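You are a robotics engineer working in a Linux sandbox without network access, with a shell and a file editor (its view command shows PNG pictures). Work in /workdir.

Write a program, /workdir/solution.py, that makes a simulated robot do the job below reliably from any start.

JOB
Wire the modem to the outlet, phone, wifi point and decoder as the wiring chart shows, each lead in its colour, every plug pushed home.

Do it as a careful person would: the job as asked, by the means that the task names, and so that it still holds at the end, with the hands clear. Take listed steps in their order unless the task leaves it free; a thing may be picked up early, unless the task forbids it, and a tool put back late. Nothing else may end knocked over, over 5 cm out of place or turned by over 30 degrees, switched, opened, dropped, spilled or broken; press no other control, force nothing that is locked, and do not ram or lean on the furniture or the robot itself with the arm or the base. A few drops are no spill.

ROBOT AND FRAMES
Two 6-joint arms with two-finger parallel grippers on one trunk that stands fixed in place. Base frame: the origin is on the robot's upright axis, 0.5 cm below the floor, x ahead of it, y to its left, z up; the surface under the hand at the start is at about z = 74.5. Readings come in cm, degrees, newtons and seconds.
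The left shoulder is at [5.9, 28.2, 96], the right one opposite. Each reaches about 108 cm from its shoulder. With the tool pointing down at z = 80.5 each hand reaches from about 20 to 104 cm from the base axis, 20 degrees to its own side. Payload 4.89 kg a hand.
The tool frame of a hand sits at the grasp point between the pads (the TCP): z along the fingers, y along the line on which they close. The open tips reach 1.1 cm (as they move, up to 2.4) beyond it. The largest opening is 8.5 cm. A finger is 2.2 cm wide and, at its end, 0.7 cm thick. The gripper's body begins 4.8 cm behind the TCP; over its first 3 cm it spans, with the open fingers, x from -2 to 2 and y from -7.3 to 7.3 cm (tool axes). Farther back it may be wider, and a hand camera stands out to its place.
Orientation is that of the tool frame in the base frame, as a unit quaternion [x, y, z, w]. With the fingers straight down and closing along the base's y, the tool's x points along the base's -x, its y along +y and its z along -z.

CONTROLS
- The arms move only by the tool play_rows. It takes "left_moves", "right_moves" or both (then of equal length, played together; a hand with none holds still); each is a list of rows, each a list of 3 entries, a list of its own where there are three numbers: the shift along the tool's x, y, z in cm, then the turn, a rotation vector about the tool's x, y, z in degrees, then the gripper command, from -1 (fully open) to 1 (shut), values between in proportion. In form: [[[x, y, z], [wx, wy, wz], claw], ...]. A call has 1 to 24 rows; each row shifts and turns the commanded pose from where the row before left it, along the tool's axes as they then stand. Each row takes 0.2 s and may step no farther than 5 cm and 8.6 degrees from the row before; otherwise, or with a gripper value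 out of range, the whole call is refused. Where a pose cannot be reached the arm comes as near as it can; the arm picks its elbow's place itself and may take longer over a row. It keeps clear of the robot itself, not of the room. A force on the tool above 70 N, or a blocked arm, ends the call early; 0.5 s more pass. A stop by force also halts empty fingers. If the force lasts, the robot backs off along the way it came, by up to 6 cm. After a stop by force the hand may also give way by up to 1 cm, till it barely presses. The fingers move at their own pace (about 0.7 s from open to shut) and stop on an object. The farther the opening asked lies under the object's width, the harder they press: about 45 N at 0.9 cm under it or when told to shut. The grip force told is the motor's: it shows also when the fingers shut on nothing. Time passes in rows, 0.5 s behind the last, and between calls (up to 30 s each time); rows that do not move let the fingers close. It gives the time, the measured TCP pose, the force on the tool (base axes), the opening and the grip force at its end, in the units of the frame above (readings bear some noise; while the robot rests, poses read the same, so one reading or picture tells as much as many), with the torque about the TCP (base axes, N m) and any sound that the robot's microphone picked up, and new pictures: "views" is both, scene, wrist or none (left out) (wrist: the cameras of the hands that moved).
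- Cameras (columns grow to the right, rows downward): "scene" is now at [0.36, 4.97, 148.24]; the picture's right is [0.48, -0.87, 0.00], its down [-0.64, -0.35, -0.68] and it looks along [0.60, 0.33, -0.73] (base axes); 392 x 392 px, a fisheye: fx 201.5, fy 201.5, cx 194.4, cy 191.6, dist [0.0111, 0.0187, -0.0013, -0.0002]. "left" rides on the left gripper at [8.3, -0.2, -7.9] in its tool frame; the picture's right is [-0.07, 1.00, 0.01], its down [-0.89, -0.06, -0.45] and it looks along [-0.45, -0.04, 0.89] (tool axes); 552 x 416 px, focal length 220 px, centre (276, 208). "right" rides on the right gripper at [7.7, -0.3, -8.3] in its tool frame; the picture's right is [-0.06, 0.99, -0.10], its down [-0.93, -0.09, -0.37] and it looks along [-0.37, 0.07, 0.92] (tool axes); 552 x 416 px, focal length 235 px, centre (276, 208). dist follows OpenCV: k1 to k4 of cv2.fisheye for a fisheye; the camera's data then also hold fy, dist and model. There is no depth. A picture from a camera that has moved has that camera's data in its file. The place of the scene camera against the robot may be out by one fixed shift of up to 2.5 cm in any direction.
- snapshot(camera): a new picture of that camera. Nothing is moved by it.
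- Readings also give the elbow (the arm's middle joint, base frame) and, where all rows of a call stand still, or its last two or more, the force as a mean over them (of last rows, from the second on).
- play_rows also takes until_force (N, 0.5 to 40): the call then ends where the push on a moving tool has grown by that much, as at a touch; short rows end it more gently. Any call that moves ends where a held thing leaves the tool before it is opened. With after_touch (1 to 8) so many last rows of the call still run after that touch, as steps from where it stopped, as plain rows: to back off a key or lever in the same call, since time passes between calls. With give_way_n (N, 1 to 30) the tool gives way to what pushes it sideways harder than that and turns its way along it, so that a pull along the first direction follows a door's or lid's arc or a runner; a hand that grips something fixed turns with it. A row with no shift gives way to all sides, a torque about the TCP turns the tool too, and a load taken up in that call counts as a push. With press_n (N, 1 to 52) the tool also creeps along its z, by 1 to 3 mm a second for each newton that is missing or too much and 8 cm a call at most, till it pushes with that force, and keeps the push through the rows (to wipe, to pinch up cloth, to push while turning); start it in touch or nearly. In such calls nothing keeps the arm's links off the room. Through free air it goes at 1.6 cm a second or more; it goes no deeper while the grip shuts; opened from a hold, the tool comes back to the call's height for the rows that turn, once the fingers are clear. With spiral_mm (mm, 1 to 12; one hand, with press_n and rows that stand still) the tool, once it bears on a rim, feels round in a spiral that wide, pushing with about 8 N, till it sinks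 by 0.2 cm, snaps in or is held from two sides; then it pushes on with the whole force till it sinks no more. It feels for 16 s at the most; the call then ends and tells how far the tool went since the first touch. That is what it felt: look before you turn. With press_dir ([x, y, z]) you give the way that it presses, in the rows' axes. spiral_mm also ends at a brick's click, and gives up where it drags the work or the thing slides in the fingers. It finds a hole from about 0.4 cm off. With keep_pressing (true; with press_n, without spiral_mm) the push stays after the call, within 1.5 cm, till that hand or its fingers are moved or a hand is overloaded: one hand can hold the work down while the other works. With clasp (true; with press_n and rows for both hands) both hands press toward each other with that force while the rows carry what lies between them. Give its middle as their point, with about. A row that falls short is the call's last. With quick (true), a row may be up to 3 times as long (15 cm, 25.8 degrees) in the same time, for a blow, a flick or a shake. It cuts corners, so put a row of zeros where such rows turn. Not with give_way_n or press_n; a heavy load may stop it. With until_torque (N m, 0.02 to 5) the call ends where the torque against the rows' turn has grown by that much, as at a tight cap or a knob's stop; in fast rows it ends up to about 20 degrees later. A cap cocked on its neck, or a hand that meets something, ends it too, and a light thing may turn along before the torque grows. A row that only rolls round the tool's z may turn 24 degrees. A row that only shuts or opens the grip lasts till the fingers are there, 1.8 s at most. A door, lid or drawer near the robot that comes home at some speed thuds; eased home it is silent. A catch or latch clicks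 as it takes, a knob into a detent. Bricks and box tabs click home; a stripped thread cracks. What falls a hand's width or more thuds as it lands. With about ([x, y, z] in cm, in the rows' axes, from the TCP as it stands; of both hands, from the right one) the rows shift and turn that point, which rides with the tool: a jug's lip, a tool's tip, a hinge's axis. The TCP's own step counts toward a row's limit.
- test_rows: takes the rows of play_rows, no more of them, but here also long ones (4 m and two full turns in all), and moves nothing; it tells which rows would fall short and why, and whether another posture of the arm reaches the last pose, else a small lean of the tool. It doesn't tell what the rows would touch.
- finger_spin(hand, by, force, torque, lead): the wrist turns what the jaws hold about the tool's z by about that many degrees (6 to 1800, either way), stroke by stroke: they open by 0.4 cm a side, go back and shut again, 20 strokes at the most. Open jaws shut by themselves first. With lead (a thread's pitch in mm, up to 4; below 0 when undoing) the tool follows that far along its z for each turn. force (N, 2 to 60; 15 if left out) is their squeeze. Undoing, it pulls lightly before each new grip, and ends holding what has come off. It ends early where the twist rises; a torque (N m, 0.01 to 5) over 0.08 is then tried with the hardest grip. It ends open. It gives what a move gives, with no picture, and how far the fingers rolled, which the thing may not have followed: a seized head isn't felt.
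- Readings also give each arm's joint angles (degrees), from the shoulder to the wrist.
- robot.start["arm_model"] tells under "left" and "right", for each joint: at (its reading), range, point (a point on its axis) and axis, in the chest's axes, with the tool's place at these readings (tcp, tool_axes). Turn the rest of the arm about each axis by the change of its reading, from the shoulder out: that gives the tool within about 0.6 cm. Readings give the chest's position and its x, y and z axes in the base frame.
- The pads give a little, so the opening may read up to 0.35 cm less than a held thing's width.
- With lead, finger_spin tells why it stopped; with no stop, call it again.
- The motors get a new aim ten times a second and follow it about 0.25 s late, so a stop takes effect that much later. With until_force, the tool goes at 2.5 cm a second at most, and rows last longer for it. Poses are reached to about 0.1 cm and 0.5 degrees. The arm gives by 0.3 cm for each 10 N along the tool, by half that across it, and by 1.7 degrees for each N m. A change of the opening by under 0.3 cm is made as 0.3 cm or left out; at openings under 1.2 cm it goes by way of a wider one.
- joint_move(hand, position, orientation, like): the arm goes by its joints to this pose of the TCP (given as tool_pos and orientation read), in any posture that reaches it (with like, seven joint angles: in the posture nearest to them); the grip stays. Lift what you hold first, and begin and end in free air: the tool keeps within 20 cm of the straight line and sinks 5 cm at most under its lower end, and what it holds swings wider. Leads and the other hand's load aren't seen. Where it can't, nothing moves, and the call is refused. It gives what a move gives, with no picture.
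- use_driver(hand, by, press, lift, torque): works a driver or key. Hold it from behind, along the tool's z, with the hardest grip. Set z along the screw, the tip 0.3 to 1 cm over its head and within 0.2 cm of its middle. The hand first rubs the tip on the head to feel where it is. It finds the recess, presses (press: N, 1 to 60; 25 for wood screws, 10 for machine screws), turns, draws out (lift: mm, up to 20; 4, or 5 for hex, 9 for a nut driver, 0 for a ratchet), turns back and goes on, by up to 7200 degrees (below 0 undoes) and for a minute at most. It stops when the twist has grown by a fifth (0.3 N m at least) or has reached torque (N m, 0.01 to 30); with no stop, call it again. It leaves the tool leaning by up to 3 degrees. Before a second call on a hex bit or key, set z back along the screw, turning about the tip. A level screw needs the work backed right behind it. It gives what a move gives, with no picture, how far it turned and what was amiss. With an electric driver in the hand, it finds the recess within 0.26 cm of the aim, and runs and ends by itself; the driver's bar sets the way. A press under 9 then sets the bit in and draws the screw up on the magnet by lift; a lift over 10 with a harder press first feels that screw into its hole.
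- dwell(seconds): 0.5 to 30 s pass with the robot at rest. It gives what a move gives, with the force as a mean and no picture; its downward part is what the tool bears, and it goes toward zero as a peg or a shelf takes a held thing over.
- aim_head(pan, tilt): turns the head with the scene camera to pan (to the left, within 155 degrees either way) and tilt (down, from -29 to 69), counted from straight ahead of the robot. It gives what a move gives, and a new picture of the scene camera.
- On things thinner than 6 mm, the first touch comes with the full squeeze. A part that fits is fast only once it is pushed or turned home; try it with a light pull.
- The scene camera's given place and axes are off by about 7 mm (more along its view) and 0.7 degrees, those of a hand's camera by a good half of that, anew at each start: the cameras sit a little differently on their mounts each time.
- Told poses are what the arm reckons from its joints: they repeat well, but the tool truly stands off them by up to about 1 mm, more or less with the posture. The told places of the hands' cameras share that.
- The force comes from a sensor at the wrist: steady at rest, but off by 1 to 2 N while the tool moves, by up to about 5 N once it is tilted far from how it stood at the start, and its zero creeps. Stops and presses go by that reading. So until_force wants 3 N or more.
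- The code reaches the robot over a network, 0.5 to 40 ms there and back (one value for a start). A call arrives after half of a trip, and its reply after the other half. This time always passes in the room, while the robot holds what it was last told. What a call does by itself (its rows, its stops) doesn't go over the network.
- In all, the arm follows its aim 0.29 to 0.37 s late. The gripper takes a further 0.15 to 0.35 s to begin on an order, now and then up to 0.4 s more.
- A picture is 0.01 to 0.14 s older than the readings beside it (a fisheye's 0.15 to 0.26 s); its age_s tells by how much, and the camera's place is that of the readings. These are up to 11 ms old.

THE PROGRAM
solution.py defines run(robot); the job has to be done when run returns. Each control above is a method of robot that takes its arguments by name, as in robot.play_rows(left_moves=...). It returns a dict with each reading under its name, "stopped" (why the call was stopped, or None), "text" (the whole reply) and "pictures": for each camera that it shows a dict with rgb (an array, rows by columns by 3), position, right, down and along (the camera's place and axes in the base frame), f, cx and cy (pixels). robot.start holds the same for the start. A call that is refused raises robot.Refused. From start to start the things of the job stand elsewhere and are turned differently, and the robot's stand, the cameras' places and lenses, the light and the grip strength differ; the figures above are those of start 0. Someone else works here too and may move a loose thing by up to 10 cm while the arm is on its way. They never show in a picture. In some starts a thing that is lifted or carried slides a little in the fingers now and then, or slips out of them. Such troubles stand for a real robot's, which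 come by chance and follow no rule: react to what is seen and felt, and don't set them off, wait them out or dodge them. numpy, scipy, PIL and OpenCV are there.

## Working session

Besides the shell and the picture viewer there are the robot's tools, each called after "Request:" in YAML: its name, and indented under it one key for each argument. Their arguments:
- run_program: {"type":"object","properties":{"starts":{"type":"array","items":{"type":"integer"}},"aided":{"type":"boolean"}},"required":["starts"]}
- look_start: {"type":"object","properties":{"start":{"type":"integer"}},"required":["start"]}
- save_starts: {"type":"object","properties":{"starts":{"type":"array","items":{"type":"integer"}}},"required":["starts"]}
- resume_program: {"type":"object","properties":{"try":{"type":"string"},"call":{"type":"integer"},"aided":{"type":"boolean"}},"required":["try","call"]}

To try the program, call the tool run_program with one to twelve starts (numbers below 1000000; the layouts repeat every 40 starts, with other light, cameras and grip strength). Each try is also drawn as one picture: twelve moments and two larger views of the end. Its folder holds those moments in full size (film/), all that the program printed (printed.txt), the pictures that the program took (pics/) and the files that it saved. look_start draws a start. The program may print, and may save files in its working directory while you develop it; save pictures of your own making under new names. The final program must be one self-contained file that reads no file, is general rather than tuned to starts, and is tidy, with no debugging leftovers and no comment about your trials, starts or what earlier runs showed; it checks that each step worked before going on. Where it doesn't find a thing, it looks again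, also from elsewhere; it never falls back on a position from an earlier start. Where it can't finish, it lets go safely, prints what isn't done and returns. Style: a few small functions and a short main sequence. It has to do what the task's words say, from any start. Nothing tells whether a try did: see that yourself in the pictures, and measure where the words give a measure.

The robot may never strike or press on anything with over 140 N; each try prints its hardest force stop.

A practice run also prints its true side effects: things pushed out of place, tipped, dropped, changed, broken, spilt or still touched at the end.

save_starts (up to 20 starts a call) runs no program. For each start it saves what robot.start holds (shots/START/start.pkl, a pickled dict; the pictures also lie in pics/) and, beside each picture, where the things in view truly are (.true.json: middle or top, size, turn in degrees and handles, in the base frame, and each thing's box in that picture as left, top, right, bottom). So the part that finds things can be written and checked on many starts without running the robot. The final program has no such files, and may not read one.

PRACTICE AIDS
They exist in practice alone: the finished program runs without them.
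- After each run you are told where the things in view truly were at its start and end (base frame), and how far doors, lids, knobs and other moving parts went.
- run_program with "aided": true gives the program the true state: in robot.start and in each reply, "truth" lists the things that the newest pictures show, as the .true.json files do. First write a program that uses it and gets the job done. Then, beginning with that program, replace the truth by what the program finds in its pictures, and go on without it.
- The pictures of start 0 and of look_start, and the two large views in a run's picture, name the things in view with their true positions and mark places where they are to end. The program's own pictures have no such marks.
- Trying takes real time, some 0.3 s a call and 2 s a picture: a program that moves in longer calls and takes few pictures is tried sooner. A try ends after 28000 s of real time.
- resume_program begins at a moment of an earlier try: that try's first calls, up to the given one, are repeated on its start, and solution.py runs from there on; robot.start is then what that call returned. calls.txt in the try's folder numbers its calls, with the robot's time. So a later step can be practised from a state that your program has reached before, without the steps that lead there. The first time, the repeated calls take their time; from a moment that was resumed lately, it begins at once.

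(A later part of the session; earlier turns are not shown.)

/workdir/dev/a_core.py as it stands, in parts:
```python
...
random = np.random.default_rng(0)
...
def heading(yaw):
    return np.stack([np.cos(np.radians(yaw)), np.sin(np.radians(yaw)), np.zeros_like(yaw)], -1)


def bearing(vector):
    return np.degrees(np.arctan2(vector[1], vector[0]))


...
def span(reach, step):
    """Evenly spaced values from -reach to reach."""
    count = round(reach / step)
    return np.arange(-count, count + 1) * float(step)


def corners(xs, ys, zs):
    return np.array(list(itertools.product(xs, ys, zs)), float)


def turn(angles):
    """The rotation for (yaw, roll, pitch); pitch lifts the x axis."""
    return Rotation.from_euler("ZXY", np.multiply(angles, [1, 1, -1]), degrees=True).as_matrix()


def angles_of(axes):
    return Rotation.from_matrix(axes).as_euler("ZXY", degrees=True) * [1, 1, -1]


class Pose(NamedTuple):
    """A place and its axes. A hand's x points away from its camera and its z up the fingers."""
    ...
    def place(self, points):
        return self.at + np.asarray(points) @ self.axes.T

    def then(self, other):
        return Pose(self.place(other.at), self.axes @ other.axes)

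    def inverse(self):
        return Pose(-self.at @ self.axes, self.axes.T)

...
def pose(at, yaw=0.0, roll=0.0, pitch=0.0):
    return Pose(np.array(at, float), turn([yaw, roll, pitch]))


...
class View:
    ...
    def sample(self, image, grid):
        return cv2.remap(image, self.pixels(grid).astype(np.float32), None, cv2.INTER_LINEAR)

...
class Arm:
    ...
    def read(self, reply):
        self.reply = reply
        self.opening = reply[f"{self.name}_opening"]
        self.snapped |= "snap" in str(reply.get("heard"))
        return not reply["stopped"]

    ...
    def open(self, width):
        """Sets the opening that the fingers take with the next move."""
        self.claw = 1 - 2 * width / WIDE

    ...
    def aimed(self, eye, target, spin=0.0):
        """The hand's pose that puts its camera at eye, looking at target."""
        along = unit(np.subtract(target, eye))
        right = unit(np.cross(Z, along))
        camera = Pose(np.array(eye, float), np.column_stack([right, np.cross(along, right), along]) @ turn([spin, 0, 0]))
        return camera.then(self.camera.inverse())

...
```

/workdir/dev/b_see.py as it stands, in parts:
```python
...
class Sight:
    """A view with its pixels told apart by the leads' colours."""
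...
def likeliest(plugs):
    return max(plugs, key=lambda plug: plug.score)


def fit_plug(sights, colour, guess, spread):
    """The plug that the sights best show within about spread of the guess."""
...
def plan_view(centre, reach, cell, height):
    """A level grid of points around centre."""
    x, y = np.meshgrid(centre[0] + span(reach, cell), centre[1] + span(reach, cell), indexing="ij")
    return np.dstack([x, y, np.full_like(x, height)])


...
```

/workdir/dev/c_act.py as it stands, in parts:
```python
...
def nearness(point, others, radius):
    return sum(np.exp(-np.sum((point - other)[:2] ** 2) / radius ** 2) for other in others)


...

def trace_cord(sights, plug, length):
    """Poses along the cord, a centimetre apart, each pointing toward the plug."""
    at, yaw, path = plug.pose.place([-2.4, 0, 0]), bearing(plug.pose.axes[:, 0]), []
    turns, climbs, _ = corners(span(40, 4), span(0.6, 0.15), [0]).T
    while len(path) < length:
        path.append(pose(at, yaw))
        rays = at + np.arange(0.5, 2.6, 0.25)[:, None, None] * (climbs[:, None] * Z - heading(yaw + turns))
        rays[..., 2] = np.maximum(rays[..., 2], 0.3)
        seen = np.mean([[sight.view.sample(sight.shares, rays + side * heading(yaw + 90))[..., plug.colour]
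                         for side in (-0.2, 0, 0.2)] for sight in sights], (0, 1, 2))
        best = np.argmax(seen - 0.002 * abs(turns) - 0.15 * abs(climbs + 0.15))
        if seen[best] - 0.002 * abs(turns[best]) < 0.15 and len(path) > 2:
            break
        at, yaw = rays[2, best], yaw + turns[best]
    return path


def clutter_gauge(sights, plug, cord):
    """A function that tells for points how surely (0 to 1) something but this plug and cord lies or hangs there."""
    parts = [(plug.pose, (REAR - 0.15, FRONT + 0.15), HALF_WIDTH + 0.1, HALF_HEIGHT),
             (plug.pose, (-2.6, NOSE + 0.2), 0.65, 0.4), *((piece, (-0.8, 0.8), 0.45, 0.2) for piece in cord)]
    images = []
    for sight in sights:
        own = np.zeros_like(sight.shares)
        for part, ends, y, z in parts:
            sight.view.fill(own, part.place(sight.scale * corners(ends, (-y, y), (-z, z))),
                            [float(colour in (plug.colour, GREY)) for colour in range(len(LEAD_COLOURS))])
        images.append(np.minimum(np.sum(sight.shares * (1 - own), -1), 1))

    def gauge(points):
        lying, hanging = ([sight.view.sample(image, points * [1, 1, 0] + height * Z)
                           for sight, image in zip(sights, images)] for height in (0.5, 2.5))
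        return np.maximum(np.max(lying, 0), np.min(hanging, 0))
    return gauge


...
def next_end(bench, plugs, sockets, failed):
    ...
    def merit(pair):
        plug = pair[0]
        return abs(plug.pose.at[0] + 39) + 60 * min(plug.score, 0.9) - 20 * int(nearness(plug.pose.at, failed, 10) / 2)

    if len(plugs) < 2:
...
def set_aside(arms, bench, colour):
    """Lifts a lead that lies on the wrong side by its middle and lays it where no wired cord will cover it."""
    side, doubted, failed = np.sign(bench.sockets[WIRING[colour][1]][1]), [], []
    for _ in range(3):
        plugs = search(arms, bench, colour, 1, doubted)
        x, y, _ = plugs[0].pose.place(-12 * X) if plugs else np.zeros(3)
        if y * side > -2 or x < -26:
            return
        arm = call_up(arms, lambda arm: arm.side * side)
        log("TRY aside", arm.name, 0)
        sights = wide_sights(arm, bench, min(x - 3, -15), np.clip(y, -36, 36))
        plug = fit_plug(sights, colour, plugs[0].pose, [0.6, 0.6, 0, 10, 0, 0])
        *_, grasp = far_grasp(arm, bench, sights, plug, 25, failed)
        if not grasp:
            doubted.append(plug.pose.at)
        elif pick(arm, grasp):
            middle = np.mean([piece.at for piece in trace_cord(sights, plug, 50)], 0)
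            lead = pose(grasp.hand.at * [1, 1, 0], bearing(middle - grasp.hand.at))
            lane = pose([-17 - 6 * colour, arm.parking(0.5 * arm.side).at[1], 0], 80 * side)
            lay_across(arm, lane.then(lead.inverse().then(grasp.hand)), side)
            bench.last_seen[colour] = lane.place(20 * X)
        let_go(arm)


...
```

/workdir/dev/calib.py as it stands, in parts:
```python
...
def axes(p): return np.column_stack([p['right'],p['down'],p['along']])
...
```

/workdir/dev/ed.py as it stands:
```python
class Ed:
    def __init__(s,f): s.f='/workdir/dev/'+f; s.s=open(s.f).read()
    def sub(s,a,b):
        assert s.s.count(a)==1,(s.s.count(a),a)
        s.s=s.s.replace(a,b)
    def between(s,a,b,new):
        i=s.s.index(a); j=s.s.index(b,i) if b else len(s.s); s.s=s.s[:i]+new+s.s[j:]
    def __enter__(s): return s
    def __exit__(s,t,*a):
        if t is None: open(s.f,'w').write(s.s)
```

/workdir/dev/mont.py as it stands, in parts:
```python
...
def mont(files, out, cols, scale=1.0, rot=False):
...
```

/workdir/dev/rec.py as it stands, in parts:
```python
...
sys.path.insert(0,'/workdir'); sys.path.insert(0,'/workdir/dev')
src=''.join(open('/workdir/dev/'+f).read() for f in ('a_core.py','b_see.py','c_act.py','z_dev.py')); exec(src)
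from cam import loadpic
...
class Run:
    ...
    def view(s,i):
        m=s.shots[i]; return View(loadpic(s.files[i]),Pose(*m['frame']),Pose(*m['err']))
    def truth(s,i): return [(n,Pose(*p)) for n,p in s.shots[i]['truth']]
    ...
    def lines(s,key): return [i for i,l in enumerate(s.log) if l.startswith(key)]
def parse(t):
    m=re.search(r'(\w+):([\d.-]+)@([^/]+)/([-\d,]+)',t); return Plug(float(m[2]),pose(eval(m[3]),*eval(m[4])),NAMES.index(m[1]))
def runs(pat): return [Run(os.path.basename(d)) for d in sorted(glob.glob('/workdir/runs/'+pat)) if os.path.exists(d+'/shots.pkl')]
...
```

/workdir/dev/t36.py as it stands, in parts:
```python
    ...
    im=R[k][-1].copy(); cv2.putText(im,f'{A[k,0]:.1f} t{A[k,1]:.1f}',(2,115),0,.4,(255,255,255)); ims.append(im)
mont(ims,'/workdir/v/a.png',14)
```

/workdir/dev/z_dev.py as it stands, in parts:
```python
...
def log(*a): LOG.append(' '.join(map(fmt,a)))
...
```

View /workdir/v/b.png

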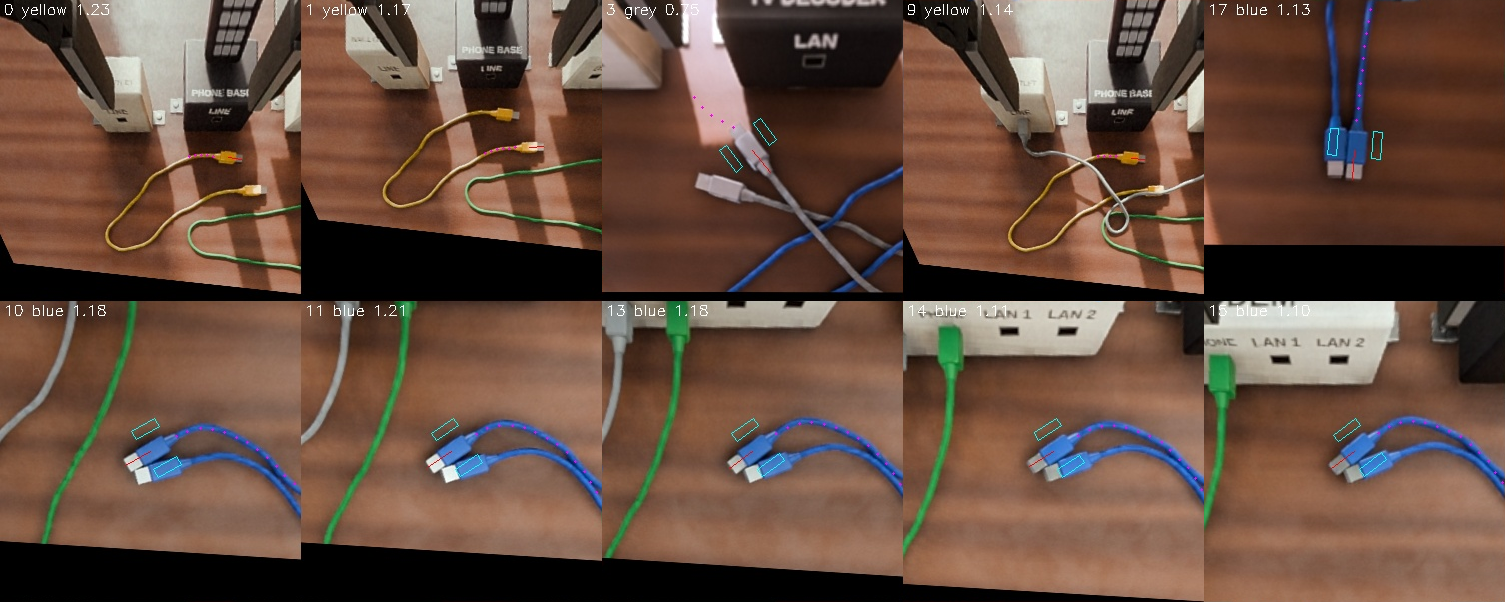

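```bash
cd /workdir/dev; cp a_core.py b_see.py c_act.py z_dev.py old/; python3 - <<'E'
from ed import Ed
with Ed('c_act.py') as e:
    e.between('def trace_cord(','def clutter_gauge','''def cord_signs(sights, colour, rays, across):
    """For each ray, how much of the colour lies along it, and how far it stands out as a line (both 0 to 1)."""
    left, *inner, right = (np.array([sight.view.sample(sight.layers[colour], rays + side * across) for sight in sights])
                           for side in (-0.7, -0.2, 0, 0.2, 0.7))
    middle = np.mean(inner, 0)
    contrast = np.sqrt(np.maximum(np.sum(((middle - left) * (middle - right))[..., :3], -1), 0))
    return middle[..., 3].mean((0, 1)), np.mean(contrast / (contrast + 20), (0, 1))


def trace_cord(sights, plug, length):
    """Poses along the cord, a centimetre apart, each pointing toward the plug. Short bleached stretches are bridged."""
    at, yaw, path, sure = plug.pose.place([-2.4, 0, 0]), bearing(plug.pose.axes[:, 0]), [], 3
    turns, climbs, _ = corners(span(40, 4), span(0.6, 0.15), [0]).T
    while len(path) < min(length, sure + 7):
        path.append(pose(at, yaw))
        rays = at + np.arange(0.5, 2.6, 0.25)[:, None, None] * (climbs[:, None] * Z - heading(yaw + turns))
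        rays[..., 2] = np.maximum(rays[..., 2], 0.3)
        share, line = cord_signs(sights, plug.colour, rays, heading(yaw + 90))
        best = np.argmax(0.7 * share + 0.6 * line - 0.002 * abs(turns) - 0.15 * abs(climbs + 0.15))
        if share[best] - 0.002 * abs(turns[best]) > (0.15 if len(path) <= sure else 0.35):
            sure = max(sure, len(path) + 1)
        at, yaw = rays[2, best], yaw + turns[best]
    return path[:sure]


''')
    e.sub('''        plug = pair[0]
        return abs(plug.pose.at[0] + 39) + 60 * min(plug.score, 0.9) - 20 * int(nearness(plug.pose.at, failed, 10) / 2)
''','''        score, at = pair[0].score, pair[0].pose.at
        setbacks = 20 * int(nearness(at, failed, 10) / 2) + len(failed) * random.normal()
        return abs(at[0] + 39) + 60 * min(score, 0.9) - setbacks
''')
with Ed('a_core.py') as e:
    e.sub('''        camera = Pose(np.array(eye, float), np.column_stack([right, np.cross(along, right), along]) @ turn([spin, 0, 0]))
        return camera.then(self.camera.inverse())''','''        axes = np.column_stack([right, np.cross(along, right), along]) @ turn([spin, 0, 0])
        return Pose(np.array(eye, float), axes).then(self.camera.inverse())''')
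E
cat > t37.py <<'E'
"""old against new cord trace"""
from rec import *
import rec
from multiprocessing import Pool
cv2.setNumThreads(1)
s=open('old/c_act.py').read(); exec(s[s.index('def trace_cord'):s.index('def clutter_gauge')].replace('trace_cord','old_trace'))
def job(a):
    name,l,wide=a; r=Run(name); I=r.at(l+1)[:3] if wide else r.at(l)[-2:]
    r.bench.home=r.shots[I[0]]['home']; S=[Sight(r.view(i),r.bench) for i in I]; out=[]
    if wide:
        P=[likeliest(fit_plug(S,3,pose([*p.at[:2],.68],angles_of(p.axes)[0]+f),[.6,.6,0,10,0,0]) for f in (0,180)) for n,p in r.truth(I[0]) if n=='yellow']
    else: P=[parse(r.log[l])]
    for p in P:
        if p.score<.6: continue
        A,B_=old_trace(S,p,30),trace_cord(S,p,30); v=S[0].view; g=plan_view(p.pose.place(-10*X),17,.16,.5)[::-1,::-1]; im=v.sample(v.rgb,g)[...,::-1].copy()
        px=lambda q:tuple(int(round(c)) for c in ((g[0,0]-q)/.16)[1::-1])
        for c in A: cv2.circle(im,px(c.at),2,(255,255,0),1)
        for c in B_: cv2.circle(im,px(c.at),1,(255,0,255),-1)
        cv2.putText(im,f'{name[1:3]}_{name[9:]} {len(A)}>{len(B_)}',(2,12),0,.45,(255,255,255))
        out.append((np.linalg.norm(A[-1].at-B_[-1].at),len(A),len(B_),wide,name,im))
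    return out
J=[]
for r in runs('0[12][9012]_*'):
    if r.name>'018' and r.bench: J+=[(r.name,l,1) for l in r.lines('TRY aside')[:1]]+[(r.name,l,0) for l in r.lines('  close')[::3]]
R=sum(Pool(2).map(job,J),[])
for w in (1,0): print(w,len([a for a in R if a[3]==w]),[sum(a[k]>=26 for a in R if a[3]==w) for k in (1,2)],sum(a[0]>3 for a in R if a[3]==w))
mont([a[-1] for a in sorted(R,key=lambda a:-a[0]-10*a[3]*(a[0]>3))[:28]],'/workdir/v/a.png',7)
E
time python3 t37.py
```

```text
1 92 [83, 82] 12
0 194 [89, 97] 20
real	1m5.399s
user	2m1.445s
sys	0m3.578s
```

View /workdir/v/a.png

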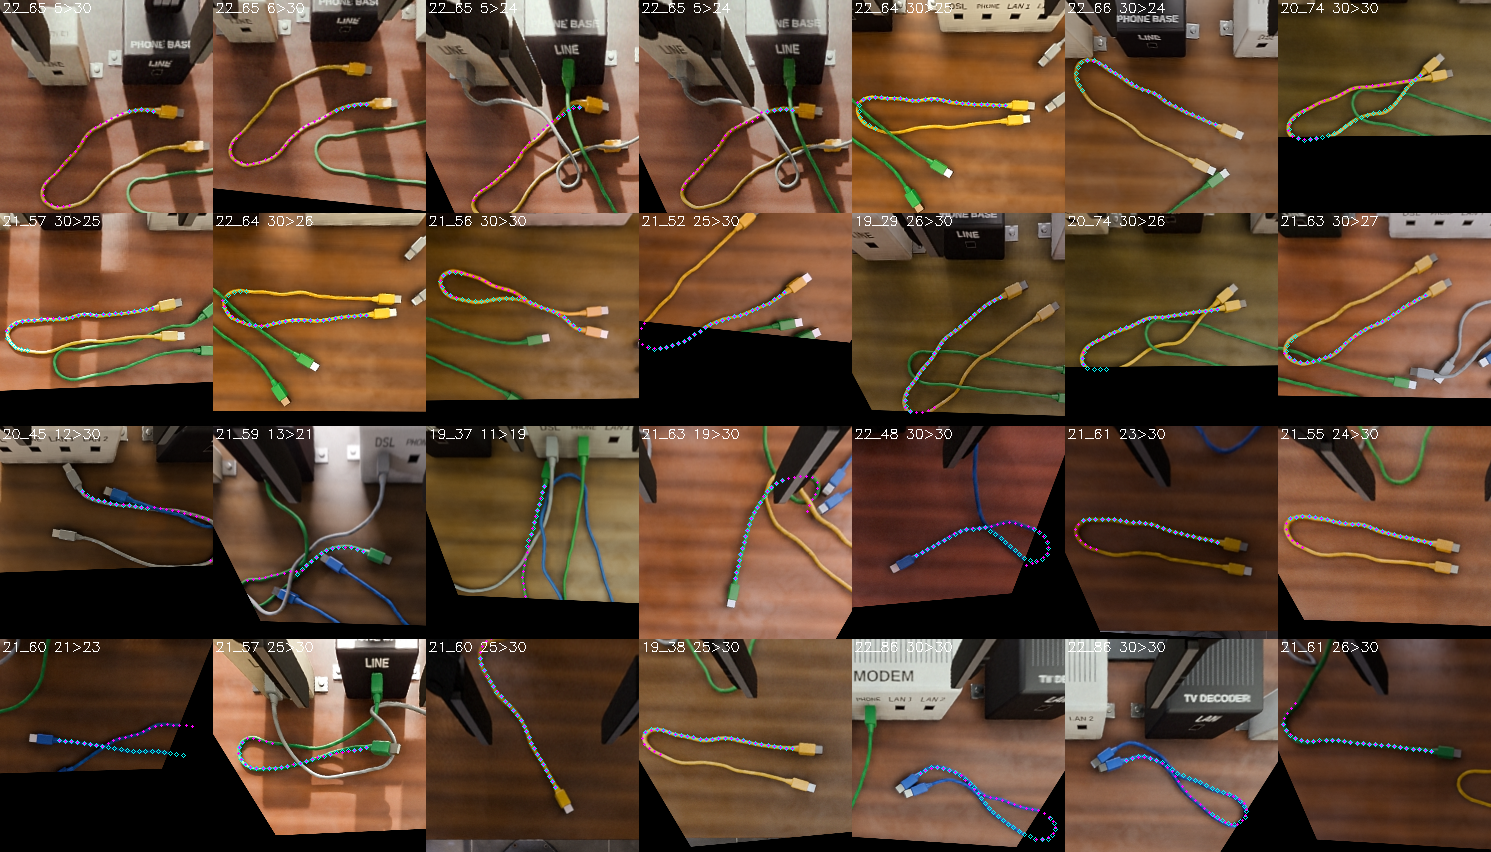

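```bash
cd /workdir; ls dev dev/old; cat dev/final.sh; cat dev/build.sh; wc -l dev/a_core.py dev/b_see.py dev/c_act.py
```

```text
dev:
C0.pkl
E6.pkl
E6b.pkl
F6.pkl
a_core.py
b_see.py
b_see_old.txt
base.py
build.sh
c_act.py
calib.py
cam.py
data.py
e1.py
ed.py
final.sh
gp.py
mont.py
off.py
old
p1.py
plan.py
rec.py
resume.py
s.sh
show.py
t1.py
t10.py
t11.py
t12.py
t13.py
t14.py
t15.py
t16.py
t17.py
t18.py
t19.py
t2.py
t20.py
t21.py
t22.py
t23.py
t24.py
t25.py
t26.py
t27.py
t28.py
t29.py
t3.py
t30.py
t31.py
t32.py
t33.py
t34.py
t35.py
t36.py
t37.py
t4.py
t5.py
t6.py
t7.py
t8.py
t9.py
z_dev.py
z_exp.py

dev/old:
a_core.py
b_see.py
c_act.py
z_dev.py
cd /workdir/dev; cat a_core.py b_see.py c_act.py | grep -vE '^\s*log(_[a-z]+)?\(' > ../solution.py
python3 -m py_compile ../solution.py && rm -rf ../__pycache__; grep -nE 'log|truth' ../solution.py; wc -l ../solution.py
cd /workdir/dev; cat a_core.py b_see.py c_act.py z_dev.py > ../solution.py; cd ..; python3 -c "import solution"
  337 dev/a_core.py
  186 dev/b_see.py
  638 dev/c_act.py
 1161 total
```

```bash
cd /workdir/dev; cat a_core.py b_see.py
```

```text
"""Wires the modem to the outlet, phone, wifi point and decoder.

Lengths are in cm, angles in degrees. Once the modem is found, all work is done in the bench
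frame: its origin is on the table under the modem's ports, x points into the sockets, z up.
"""
import contextlib
import itertools
from typing import NamedTuple

import cv2
import numpy as np
from scipy.optimize import least_squares
from scipy.spatial import cKDTree
from scipy.spatial.transform import Rotation

X, Y, Z = np.eye(3)
random = np.random.default_rng(0)

# The wiring chart: the two sockets of each lead, and its colour (matt, and with a sheen on it).
WIRING = [("DSL", "outlet"), ("PHONE", "phone"), ("LAN 1", "wifi point"), ("LAN 2", "decoder")]
LEAD_COLOURS = {"grey": [(116, 113, 102), (100, 92, 86)], "green": [(44, 108, 52), (76, 120, 72)],
                "blue": [(30, 66, 122), (55, 80, 128)], "yellow": [(182, 148, 42), (174, 136, 96)]}
GREY = 0

# The kit at scale 1. The scale of this kit is measured from the spacing of the modem's ports.
PORTS = {"DSL": 6.0, "PHONE": 2.0, "LAN 1": -2.0, "LAN 2": -6.0}
SOCKET_SIZE, SOCKET_HEIGHT = (1.3, 0.95), 3.44
HOUSINGS = {"modem": (11.5, 9.0, 6.3), "outlet": (4.5, 3.8, 7.6), "phone": (10.0, 4.8, 6.3),
            "decoder": (10.0, 5.6, 6.3), "wifi point": (6.5, 3.8, 11.3)}  # depth, half width, height
NOSE, FRONT, REAR = 2.33, 1.05, -1.35  # where a plug's metal nose and its body end
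HALF_WIDTH, HALF_HEIGHT, CORD_WIDTH = 0.72, 0.67, 0.6

# The robot.
REACH, WIDE = 88.0, 8.5
TIP = 2.35  # how far the nearly shut fingers reach beyond the grasp point
FORCES = (28, 40, 52)  # a plug is pushed with these in turn, till it snaps home
TOOL_AXES = np.diag([-1.0, 1.0, -1.0])


class GiveUp(Exception):
    """The job cannot go on."""


# Geometry, cameras and arms

def unit(vector):
    return vector / np.linalg.norm(vector, axis=-1, keepdims=True)


def heading(yaw):
    return np.stack([np.cos(np.radians(yaw)), np.sin(np.radians(yaw)), np.zeros_like(yaw)], -1)


def bearing(vector):
    return np.degrees(np.arctan2(vector[1], vector[0]))


def wrap(angle, around=0.0):
    return (angle - around + 180) % 360 - 180 + around


def span(reach, step):
    """Evenly spaced values from -reach to reach."""
    count = round(reach / step)
    return np.arange(-count, count + 1) * float(step)


def corners(xs, ys, zs):
    return np.array(list(itertools.product(xs, ys, zs)), float)


def turn(angles):
    """The rotation for (yaw, roll, pitch); pitch lifts the x axis."""
    return Rotation.from_euler("ZXY", np.multiply(angles, [1, 1, -1]), degrees=True).as_matrix()


def angles_of(axes):
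    return Rotation.from_matrix(axes).as_euler("ZXY", degrees=True) * [1, 1, -1]


class Pose(NamedTuple):
    """A place and its axes. A hand's x points away from its camera and its z up the fingers."""
    at: np.ndarray
    axes: np.ndarray

    def place(self, points):
        return self.at + np.asarray(points) @ self.axes.T

    def then(self, other):
        return Pose(self.place(other.at), self.axes @ other.axes)

    def inverse(self):
        return Pose(-self.at @ self.axes, self.axes.T)

    def shifted(self, shift):
        return Pose(self.at + shift, self.axes)


def pose(at, yaw=0.0, roll=0.0, pitch=0.0):
    return Pose(np.array(at, float), turn([yaw, roll, pitch]))


def told_camera(picture):
    return Pose(picture["position"], np.column_stack([picture[k] for k in ("right", "down", "along")]))


class View:
    """A hand camera's picture and the pose that it was taken from."""

    def __init__(self, picture, frame, mount_error):
        self.picture, self.rgb = picture, picture["rgb"]
        self.camera = frame.then(told_camera(picture)).then(mount_error)

    def pixels(self, points):
        local = (points - self.camera.at) @ self.camera.axes
        middle = np.array([self.picture["cx"], self.picture["cy"]]) - 0.5
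        return middle + self.picture["f"] * local[..., :2] / np.maximum(local[..., 2:], 0.1)

    def sample(self, image, grid):
        return cv2.remap(image, self.pixels(grid).astype(np.float32), None, cv2.INTER_LINEAR)

    def fill(self, image, points, value):
        """Paints the outline of the solid that these points span."""
        cv2.fillConvexPoly(image, cv2.convexHull(self.pixels(points).round().astype(np.int32)), value)


class Arm:
    """One arm with its gripper and camera. frame takes its readings to the working frame."""

    def __init__(self, robot, name, side):
        self.robot, self.name, self.side = robot, name, side
        self.frame = self.mount_error = pose([0, 0, 0])
        self.claw, self.snagged, self.snapped = -1.0, False, False
        self.read(robot.start)
        self.camera = self.hand.inverse().then(self.look().camera)

    def read(self, reply):
        self.reply = reply
        self.opening = reply[f"{self.name}_opening"]
        self.snapped |= "snap" in str(reply.get("heard"))
        return not reply["stopped"]

    @property
    def hand(self):
        axes = Rotation.from_quat(self.reply[f"{self.name}_orientation"]).as_matrix() @ TOOL_AXES
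        return self.frame.then(Pose(np.array(self.reply[f"{self.name}_tool_pos"]), axes))

    @property
    def force(self):
        return self.frame.axes @ self.reply[f"{self.name}_wrist_force"]

    def look(self):
        return View(self.robot.snapshot(camera=self.name)["pictures"][self.name], self.frame, self.mount_error)

    def stretch(self, hand):
        """Distance and direction in which the arm has to stretch for this pose."""
        column = self.robot.start["arm_model"][self.name]["point"][0]
        out = hand.place([0, 0, 24]) - self.frame.place(np.add(column, self.robot.start["chest position"]))
        return np.linalg.norm(out), bearing(out) + self.side * np.degrees(13.3 / np.linalg.norm(out[:2]))

    def angles(self, hand):
        """Yaw, roll and pitch, with the yaw counted the way that the wrist can turn."""
        yaw, roll, pitch = angles_of(hand.axes)
        return np.array([wrap(yaw, self.stretch(hand)[1]), roll, pitch])

    def reaches(self, hand, spare=0.0):
        distance, direction = self.stretch(hand)
        apart = np.linalg.norm((hand.at - self.parking(-self.side).at)[:2])
        twist = abs(self.angles(hand)[0] - direction)
        return distance < REACH - spare and twist < 165 - 3 * spare and apart > 26 + spare / 2

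    def play(self, rows, **options):
        return self.read(self.robot.play_rows(**{f"{self.name}_moves": rows}, **options))

    def rest(self, rows=1, **options):
        return self.play([[[0, 0, 0], [0, 0, 0], self.claw]] * rows, **options)

    def open(self, width):
        """Sets the opening that the fingers take with the next move."""
        self.claw = 1 - 2 * width / WIDE

    def grip(self, width):
        self.open(width)
        self.rest()

    def roll(self, angle):
        count = int(np.ceil(abs(angle) / 8))
        self.play([[[0, 0, 0], [0, 0, angle / count], self.claw]] * count)

    def push(self, force, rows=3, **options):
        """Presses toward the sockets."""
        self.rest(rows, press_n=force, press_dir=(TOOL_AXES @ self.hand.axes[0]).tolist(), **options)

    def rows_to(self, goal, step):
        start = self.hand
        first, last = self.angles(start), self.angles(goal)
        count = int(np.ceil(max(np.linalg.norm(goal.at - start.at) / step, abs(last - first).sum() / 8, 1)))
        shares = np.cumsum([0] + [1] * count + [0.5, 0.15] * (count > 1))
        path = [pose(start.at + share * (goal.at - start.at), *(first + share * (last - first)))
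                for share in shares / shares[-1]]
        steps = [a.inverse().then(b) for a, b in itertools.pairwise(path)]
        return [[(TOOL_AXES @ s.at).tolist(),
                 (TOOL_AXES @ Rotation.from_matrix(s.axes).as_rotvec(degrees=True)).tolist(), self.claw]
                for s in steps]

    def go(self, goal, step=4.5, **options):
        """Moves straight to the pose. False if something stopped the hand on the way."""
        rows = self.rows_to(goal, step)
        moved = all(self.play(rows[i:i + 24], **options) for i in range(0, len(rows), 24))
        log_move(self, goal, moved, options)
        return moved and np.linalg.norm(self.hand.at - goal.at) < 1

    def aimed(self, eye, target, spin=0.0):
        """The hand's pose that puts its camera at eye, looking at target."""
        along = unit(np.subtract(target, eye))
        right = unit(np.cross(Z, along))
        axes = np.column_stack([right, np.cross(along, right), along]) @ turn([spin, 0, 0])
        return Pose(np.array(eye, float), axes).then(self.camera.inverse())

    def look_from(self, hand):
        self.open(WIDE)
        self.go(hand)
        return self.look()

    def parking(self, side):
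        return self.frame.then(pose([38, 40 * side, 108]))

    def park(self, **options):
        goal = self.parking(self.side)
        if np.linalg.norm(goal.at - self.hand.at) > 3:
            self.open(WIDE)
            self.go(goal, **options)


# Finding the sockets

def pattern(cell, half_width, half_height, boxes):
    """A template made of boxes, each given as (y, z, width, height, brightness)."""
    y, z = np.meshgrid(span(half_width, cell), span(half_height, cell))
    image = sum(value * np.clip((width / 2 - abs(y - at_y)) / cell + 0.5, 0, 1)
                * np.clip((height / 2 - abs(z - at_z)) / cell + 0.5, 0, 1)
                for at_y, at_z, width, height, value in boxes)
    return cell, cv2.GaussianBlur(image.astype(np.float32), None, max(0.07 / cell, 0.7))


MODEM_FACE = pattern(0.2, 7.6, 2.0, [box for y in PORTS.values()
                                     for box in ((y, 0, *SOCKET_SIZE, -1), (y, 1.5, 2.7, 0.8, -0.3))])
WHITE_FACE = pattern(0.1, 2.2, 2.2, [(0, 0, *SOCKET_SIZE, -1), (0, 1.6, 2.7, 0.8, -0.3)])
BLACK_FACE = pattern(0.1, 2.2, 2.2, [(0, 0, *SOCKET_SIZE, -0.6), (0, 0, 1.5, 1.15, 0.4), (0, 1.6, 2.7, 0.8, 1)])
WHITE_SOCKET = pattern(0.03, 1.3, 1.0, [(0, 0, *SOCKET_SIZE, -1)])
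BLACK_SOCKET = pattern(0.03, 1.2, 0.9, [(0, 0, 1.22, 0.87, -1), (0, 0, 1.45, 1.1, 1)])
# How each device and its socket look, and about how far beside the modem to look for it.
DEVICES = {"outlet": (WHITE_FACE, WHITE_SOCKET, 36), "phone": (BLACK_FACE, BLACK_SOCKET, 21),
           "decoder": (BLACK_FACE, BLACK_SOCKET, -21), "wifi point": (WHITE_FACE, WHITE_SOCKET, -36)}
# From where the left camera looks at the sockets, at which y, and how it is spun. The right one mirrors it.
STATIONS = [((-34, 12, 20), 6, 0), ((-19, -10, 12), 0, 0), ((-16, 2, 22), 0, 0),
            ((-23, 2, 14), 0, 45), ((-23, 4, 14), 0, -45), ((-19, 14, 11), 4, 0),
            ((-19, 12, 11), 19, 0), ((-19, 26, 10), 28, 0), ((-19, 38, 10), 30, 0)]


def sweep(views, sought, centre, reach, yaws=(0.0,), slack=0):
    """Score, place and yaw of the upright face near centre on which the views best show a pattern."""
    cell, template = sought
    greys = [cv2.cvtColor(view.rgb, cv2.COLOR_RGB2GRAY).astype(np.float32) for view in views]
    rows, columns = np.array(template.shape) // 2
    y, z = np.meshgrid(span(reach[1] + columns * cell, cell), span(reach[2] + rows * cell, cell))
    best = (-1.0, centre, 0.0)
    for yaw, depth in itertools.product(yaws, span(reach[0], cell * (2 + slack))):
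        grid = centre + depth * heading(yaw) + y[..., None] * heading(yaw + 90) + z[..., None] * Z
        scores = [cv2.matchTemplate(view.sample(grey, grid), template, cv2.TM_CCOEFF_NORMED)
                  for view, grey in zip(views, greys)]
        score = np.mean([0.2 * s + 0.8 * cv2.dilate(s, np.ones((2 * slack + 1,) * 2)) for s in scores], 0)
        row, column = np.unravel_index(score.argmax(), score.shape)
        if score[row, column] > best[0]:
            best = (score[row, column], grid[row + rows, column + columns], yaw)
    return best


def find_modem(arms):
    """A first guess at the bench frame, in the base frame, from a picture of each hand."""
    for back, height in ((45, 102), (50, 96), (40, 108)):
        views = [arm.look_from(arm.aimed([back, 18 * arm.side, height], [85, 8 * arm.side, 88])) for arm in arms]
        score, centre, yaw = sweep(views, MODEM_FACE, np.array([85, 0, 78]), (22, 42, 1.8), span(28, 4), slack=5)
        log("modem", score, centre, yaw)
        if score > 0.5:
            return pose(centre - SOCKET_HEIGHT * Z, yaw)
    raise GiveUp("the modem was not found")


def port_sightings(view):
    """(y of the port, its pixel) for each port of the modem, if the view shows its whole face."""
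    whole, centre, yaw = sweep([view], MODEM_FACE, SOCKET_HEIGHT * Z, (2.8, 3, 2.2), span(6, 3))
    found = [(y, *sweep([view], WHITE_SOCKET, centre + y * heading(yaw + 90), (0, 0.7, 0.6), [yaw])[:2])
             for y in PORTS.values()]
    return [(y, view.pixels(at)) for y, score, at in found if whole > 0.65 and score > 0.85]


def calibrate(arm, views):
    """Fits the bench frame and the camera's mount error to the ports as seen. Gives the kit's scale."""
    sightings = [(view.picture, y, pixel) for view in views for y, pixel in port_sightings(view)]

    def unpack(x):
        return pose(x[:3], x[3]).then(arm.frame), pose(x[4:7], *x[7:10]), 1 + x[10] / 10

    def misfit(x):
        frame, mount_error, scale = unpack(x)
        return np.concatenate([View(picture, frame, mount_error).pixels(scale * (y * Y + SOCKET_HEIGHT * Z)) - pixel
                               for picture, y, pixel in sightings] + [0.3 * x[4:], 0.01 * x[:4]])

    fit = least_squares(misfit, least_squares(misfit, np.zeros(11), loss="soft_l1").x, loss="cauchy", f_scale=0.7)
    log("calibrate", arm.name, len(sightings), np.median(abs(fit.fun)), abs(fit.fun).max(), fit.x)
    if len(sightings) < 18 or np.percentile(abs(fit.fun), 90) > 0.7 or abs(fit.x[4:]).max() > 2:
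        return None
    arm.frame, arm.mount_error, scale = unpack(fit.x)
    return scale


def survey_side(arm):
    """Calibrates the arm's camera and finds the sockets of the modem and of the devices on its side."""
    for shift in ([0, 0, 0], [-2, 2, 3], [1, -2, 5]):
        views = [arm.look_from(arm.aimed(np.add(eye, shift) * [1, arm.side, 1], [0, y * arm.side, 6], spin))
                 for eye, y, spin in STATIONS]
        scale = calibrate(arm, views)
        if scale is None:
            continue
        views = [View(view.picture, arm.frame, arm.mount_error) for view in views[-3:]]
        sockets = {name: scale * (y * Y + SOCKET_HEIGHT * Z) for name, y in PORTS.items()}
        for name, (face, socket, y) in DEVICES.items():
            if y * arm.side > 0:
                score, at, _ = sweep(views, face, y * Y + SOCKET_HEIGHT * Z, (3, 6, 0.8))
                fine, at, _ = sweep(views, socket, at, (0.4, 0.3, 0.3))
                log(name, score, fine, at, scale * SOCKET_HEIGHT)
                if min(score, fine) > 0.5:
                    sockets[name] = at
        if len(sockets) == len(PORTS) + 2:
            return scale, sockets
    raise GiveUp(f"the sockets on the {arm.name} were not found")


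class Bench:
    """The scale of the kit, its sockets, and the devices as boxes from one corner to the other."""

    def __init__(self, scale, sockets):
        self.scale, self.sockets, boxes = scale, sockets, []
        for name, (depth, half, height) in HOUSINGS.items():
            housing = [(0, -half, 0), (depth, half, height)]
            feet = [(depth / 2 - 1.3, -half - 2.3, 0), (depth / 2 + 1.3, half + 2.3, 0.3)]
            handset = [(4.5, -2.4, height), (depth, 2.4, 19.5)]
            parts = [housing, feet, handset] if name == "phone" else [housing, feet]
            boxes += [sockets.get(name, Z) * [1, 1, 0] + scale * np.array(part) for part in parts]
        chart = [(12, -30, 0), (30, 30, 60)]
        self.boxes = np.array([*boxes, chart])
        self.home = set()  # the sockets whose plugs are home
        self.last_seen = {}  # for each lead, where to look first

    def seated_boxes(self):
        return [self.sockets[name] + [(-4.5, -0.8, -0.7), (0, 0.8, 0.7)] for name in self.home]

    def clears(self, points, margin=0.25):
        points, boxes = np.reshape(points, (-1, 1, 3)), np.array([*self.boxes, *self.seated_boxes()])
        return not ((points > boxes[:, 0] - margin) & (points < boxes[:, 1] + margin)).all(-1).any()


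def measure_bench(arms):
    """Puts both arms into the bench frame and finds all sockets."""
    guess, scales, sockets = find_modem(arms), [], {}
    for arm in arms:
        arm.frame = guess.inverse()
    for arm, other in (arms, arms[::-1]):
        other.park()
        scale, found = survey_side(arm)
        scales.append(scale)
        sockets.update(found)
    return Bench(np.mean(scales), sockets)


# Finding the leads

OPPONENTS = np.float32([[0.707, -0.707, 0], [0.408, 0.408, -0.816], [0.2, 0.2, 0.2]])


def colour_shares(rgb, table):
    """For each pixel, how far (0 to 1) it departs from the table's colour toward each lead's."""
    tones = np.float32([*itertools.chain(*LEAD_COLOURS.values()), (0, 0, 0)])
    light = (table.mean(-1)[..., None, None] / 60 + 0.01) ** 0.55
    expected = (np.minimum(light * tones, 250) - table[..., None, :]) @ OPPONENTS.T
    change = (rgb - table) @ OPPONENTS.T
    length = np.linalg.norm(expected, axis=-1) + 1e-3
    along = np.einsum("...ck,...k->...c", expected, change) / length
    cosine = along / (np.linalg.norm(change, axis=-1, keepdims=True) + 1e-3)
    likeness = np.exp(14 * (cosine - 0.5) - abs(along / length - 1))
    shares = np.clip(1.7 * along / (length + 8) - 0.4, 0, 1) * likeness / (likeness.sum(-1, keepdims=True) + 1)
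    return shares[..., 0:-1:2] + shares[..., 1::2]


class Sight:
    """A view with its pixels told apart by the leads' colours."""

    def __init__(self, view, bench):
        self.view, self.scale = view, bench.scale
        devices = np.zeros(view.rgb.shape[:2], np.uint8)
        for box in bench.boxes:
            view.fill(devices, corners(*box.T), 1)
        free = np.float32((devices == 0) & (view.rgb.max(-1) > 35))[..., None]
        around = cv2.blur(np.dstack([free * view.rgb, free + 1e-3]), (51, 51))
        table = np.where(free, view.rgb, around[..., :3] / around[..., 3:]).astype(np.uint8)
        table = cv2.medianBlur(table, int(1500 / max(view.camera.at[2], 10)) | 1).astype(np.float32)
        self.shares = np.ascontiguousarray(colour_shares(view.rgb, table))
        self.shares[devices > 0, GREY] *= 0.3
        for box in bench.seated_boxes():
            view.fill(self.shares, corners(*box.T), 0)
        tones = cv2.GaussianBlur(view.rgb @ OPPONENTS.T * np.float32([1, 1, 1.5]), None, 0.7)
        self.layers = [np.dstack([tones, share]) for share in np.moveaxis(self.shares, -1, 0)]


class Edge(NamedTuple):
    """A piece of a plug's outline. It runs along the plug's axis (x) and out from it (in half widths of its part)."""
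    part: int
    x: tuple
    out: tuple
    weight: float
    facing: int = 0
    nearer: tuple = (0, 0)  # how much nearer than the axis it lies when seen from behind and from ahead


BODY, METAL, ROUND = range(3)
OUTLINE = Edge(*map(np.array, zip(
    Edge(METAL, (NOSE - 0.1, NOSE - 0.1), (0.1, 0.7), 0.3, 1, (0.3, -0.3)),
    Edge(METAL, (FRONT + 0.35, NOSE - 0.3), (1, 1), 0.6),
    Edge(BODY, (FRONT, FRONT), (0.1, 0.8), 0.5, 1, (0.62, 0.4)),
    Edge(BODY, (0, FRONT - 0.25), (1, 1), 0.7),
    Edge(BODY, (REAR + 0.25, -0.3), (1, 1), 0.7),
    Edge(BODY, (REAR, REAR), (0.68, 0.88), 0.3, -1, (-0.62, 0.62)),
    Edge(ROUND, (REAR - 0.3, REAR - 1.3), (0.41, 0.25), 0.7),
    Edge(ROUND, (REAR - 1.5, REAR - 2.3), (0.23, 0.23), 0.3))))
SECTIONS = np.transpose([(0.58, 0.51, 0.11), (0.55, 0.28, 0), (0, 0, 1)])
CORE = corners((-1.0, -0.15, 0.7), (-0.45, 0, 0.45), [0])
BARE_METAL = corners([NOSE - 0.2], span(0.8, 0.2), [0])


def plug_scores(sight, colour, poses, slack):
    """How well the sight shows a plug at each of the poses (x, y, z, yaw, roll, pitch); about 1 for a plain one."""
    along, across, up = turn(poses[:, 3:]).transpose(2, 0, 1)
    eye = sight.view.camera.at - poses[:, :3]
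    aside = unit(np.cross(eye, along))
    seen_axes = sight.scale * np.stack([along, aside, np.cross(along, aside)], 1)

    def sample(points):
        return sight.view.sample(sight.layers[colour], poses[:, None, :3] + points @ seen_axes)

    turned = abs(np.stack([np.sum(aside * across, 1), np.sum(aside * up, 1)], 1))
    halves = (turned @ SECTIONS[:2] + SECTIONS[2])[:, OUTLINE.part]
    nearer = OUTLINE.nearer.T[(np.sum(eye * along, 1) > 0).astype(int)]
    margin = slack + 0.006 * np.linalg.norm(eye[0])
    merit = 0
    for side in (-1, 1):
        inside, outside = (
            sample(np.stack(np.broadcast_arrays(
                np.linspace(*OUTLINE.x.T, 4) + step * OUTLINE.facing,
                side * (np.linspace(*OUTLINE.out.T, 4) * halves[:, None] + step * (OUTLINE.facing == 0)),
                nearer[:, None]), -1).reshape(len(poses), -1, 3)).reshape(len(poses), 4, -1, 4).mean(1)
            for step in (-margin, margin))
        contrast = np.linalg.norm((inside - outside)[..., :3], axis=-1)
        merit += contrast / (contrast + 25) + (OUTLINE.part != METAL) * (0.7 * inside[..., 3] - 0.5 * outside[..., 3])
    core, nose = (sample(points)[..., 3].mean(1) for points in (CORE, BARE_METAL + (colour == GREY) * X))
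    return np.average(merit / 2, 1, OUTLINE.weight) * np.sqrt(0.05 + core) * np.minimum(1.05 - 0.5 * nose, 1)


class Plug(NamedTuple):
    score: float
    pose: Pose
    colour: int


def likeliest(plugs):
    return max(plugs, key=lambda plug: plug.score)


def fit_plug(sights, colour, guess, spread):
    """The plug that the sights best show within about spread of the guess."""
    best = np.array([[*guess.at, *angles_of(guess.axes)]])
    for shrink in np.geomspace(1, 0.02, 12):
        count = int(150 + 900 * shrink)
        trials = best[random.integers(len(best), size=count)] + shrink * random.normal(size=(count, 6)) * spread
        trials = np.vstack([best, trials])
        trials[:, 4:] = np.clip(trials[:, 4:], -50, 50)
        scores = np.mean([plug_scores(sight, colour, trials, 0.15 * shrink) for sight in sights], 0)
        best = trials[np.argsort(-scores)[:count // 20]]
    return Plug(scores.max(), pose(best[0, :3], *best[0, 3:]), colour)


def plan_view(centre, reach, cell, height):
    """A level grid of points around centre."""
    x, y = np.meshgrid(centre[0] + span(reach, cell), centre[1] + span(reach, cell), indexing="ij")
    return np.dstack([x, y, np.full_like(x, height)])


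def loose_plugs(sight):
    """What looks like a plug lying on the table, the likeliest first."""
    grid = plan_view(sight.view.camera.at, 0.8 * sight.view.camera.at[2], 0.2, HALF_HEIGHT * sight.scale)
    shares = cv2.GaussianBlur(sight.view.sample(sight.shares, grid), None, 1.0)
    thick = cv2.erode(shares.sum(-1), cv2.getStructuringElement(cv2.MORPH_ELLIPSE, (5, 5)))
    found = []
    for colour in range(len(LEAD_COLOURS)):
        blobs = cv2.GaussianBlur(thick * shares[..., colour], None, 2.0) * (grid[..., 0] < 9)
        peaks = (blobs == cv2.dilate(blobs, np.ones((7, 7)))) & (blobs > 0.08)
        for seed in grid[peaks][np.argsort(-blobs[peaks])[:8]]:
            rough = fit_plug([sight], colour, pose(seed), [0.7, 0.7, 0, 150, 0, 0]).pose
            found += [fit_plug([sight], colour, guess, [0.7, 0.7, 0, 10, 0, 0])
                      for guess in (rough, rough.then(pose([-0.3, 0, 0], 180)))]
    twins = [fit_plug([sight], plug.colour, plug.pose.then(pose(aside * Y)), [0.4, 0.4, 0, 10, 0, 0])
             for plug in distinct(found) if plug.score > 0.7 for aside in (-1.9, 1.9)]
    return distinct(found + twins)


def distinct(plugs):
    """The plugs, the likeliest first, without those that lie on a likelier one."""
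    kept = []
    for plug in sorted(plugs, key=lambda plug: -plug.score):
        rivals = [other for other in kept if other.colour == plug.colour or other.score > plug.score + 0.25]
        if all((abs(other.pose.inverse().place(plug.pose.at))[:2] > [3, 1.1]).any() for other in rivals):
            kept.append(plug)
    return kept
```

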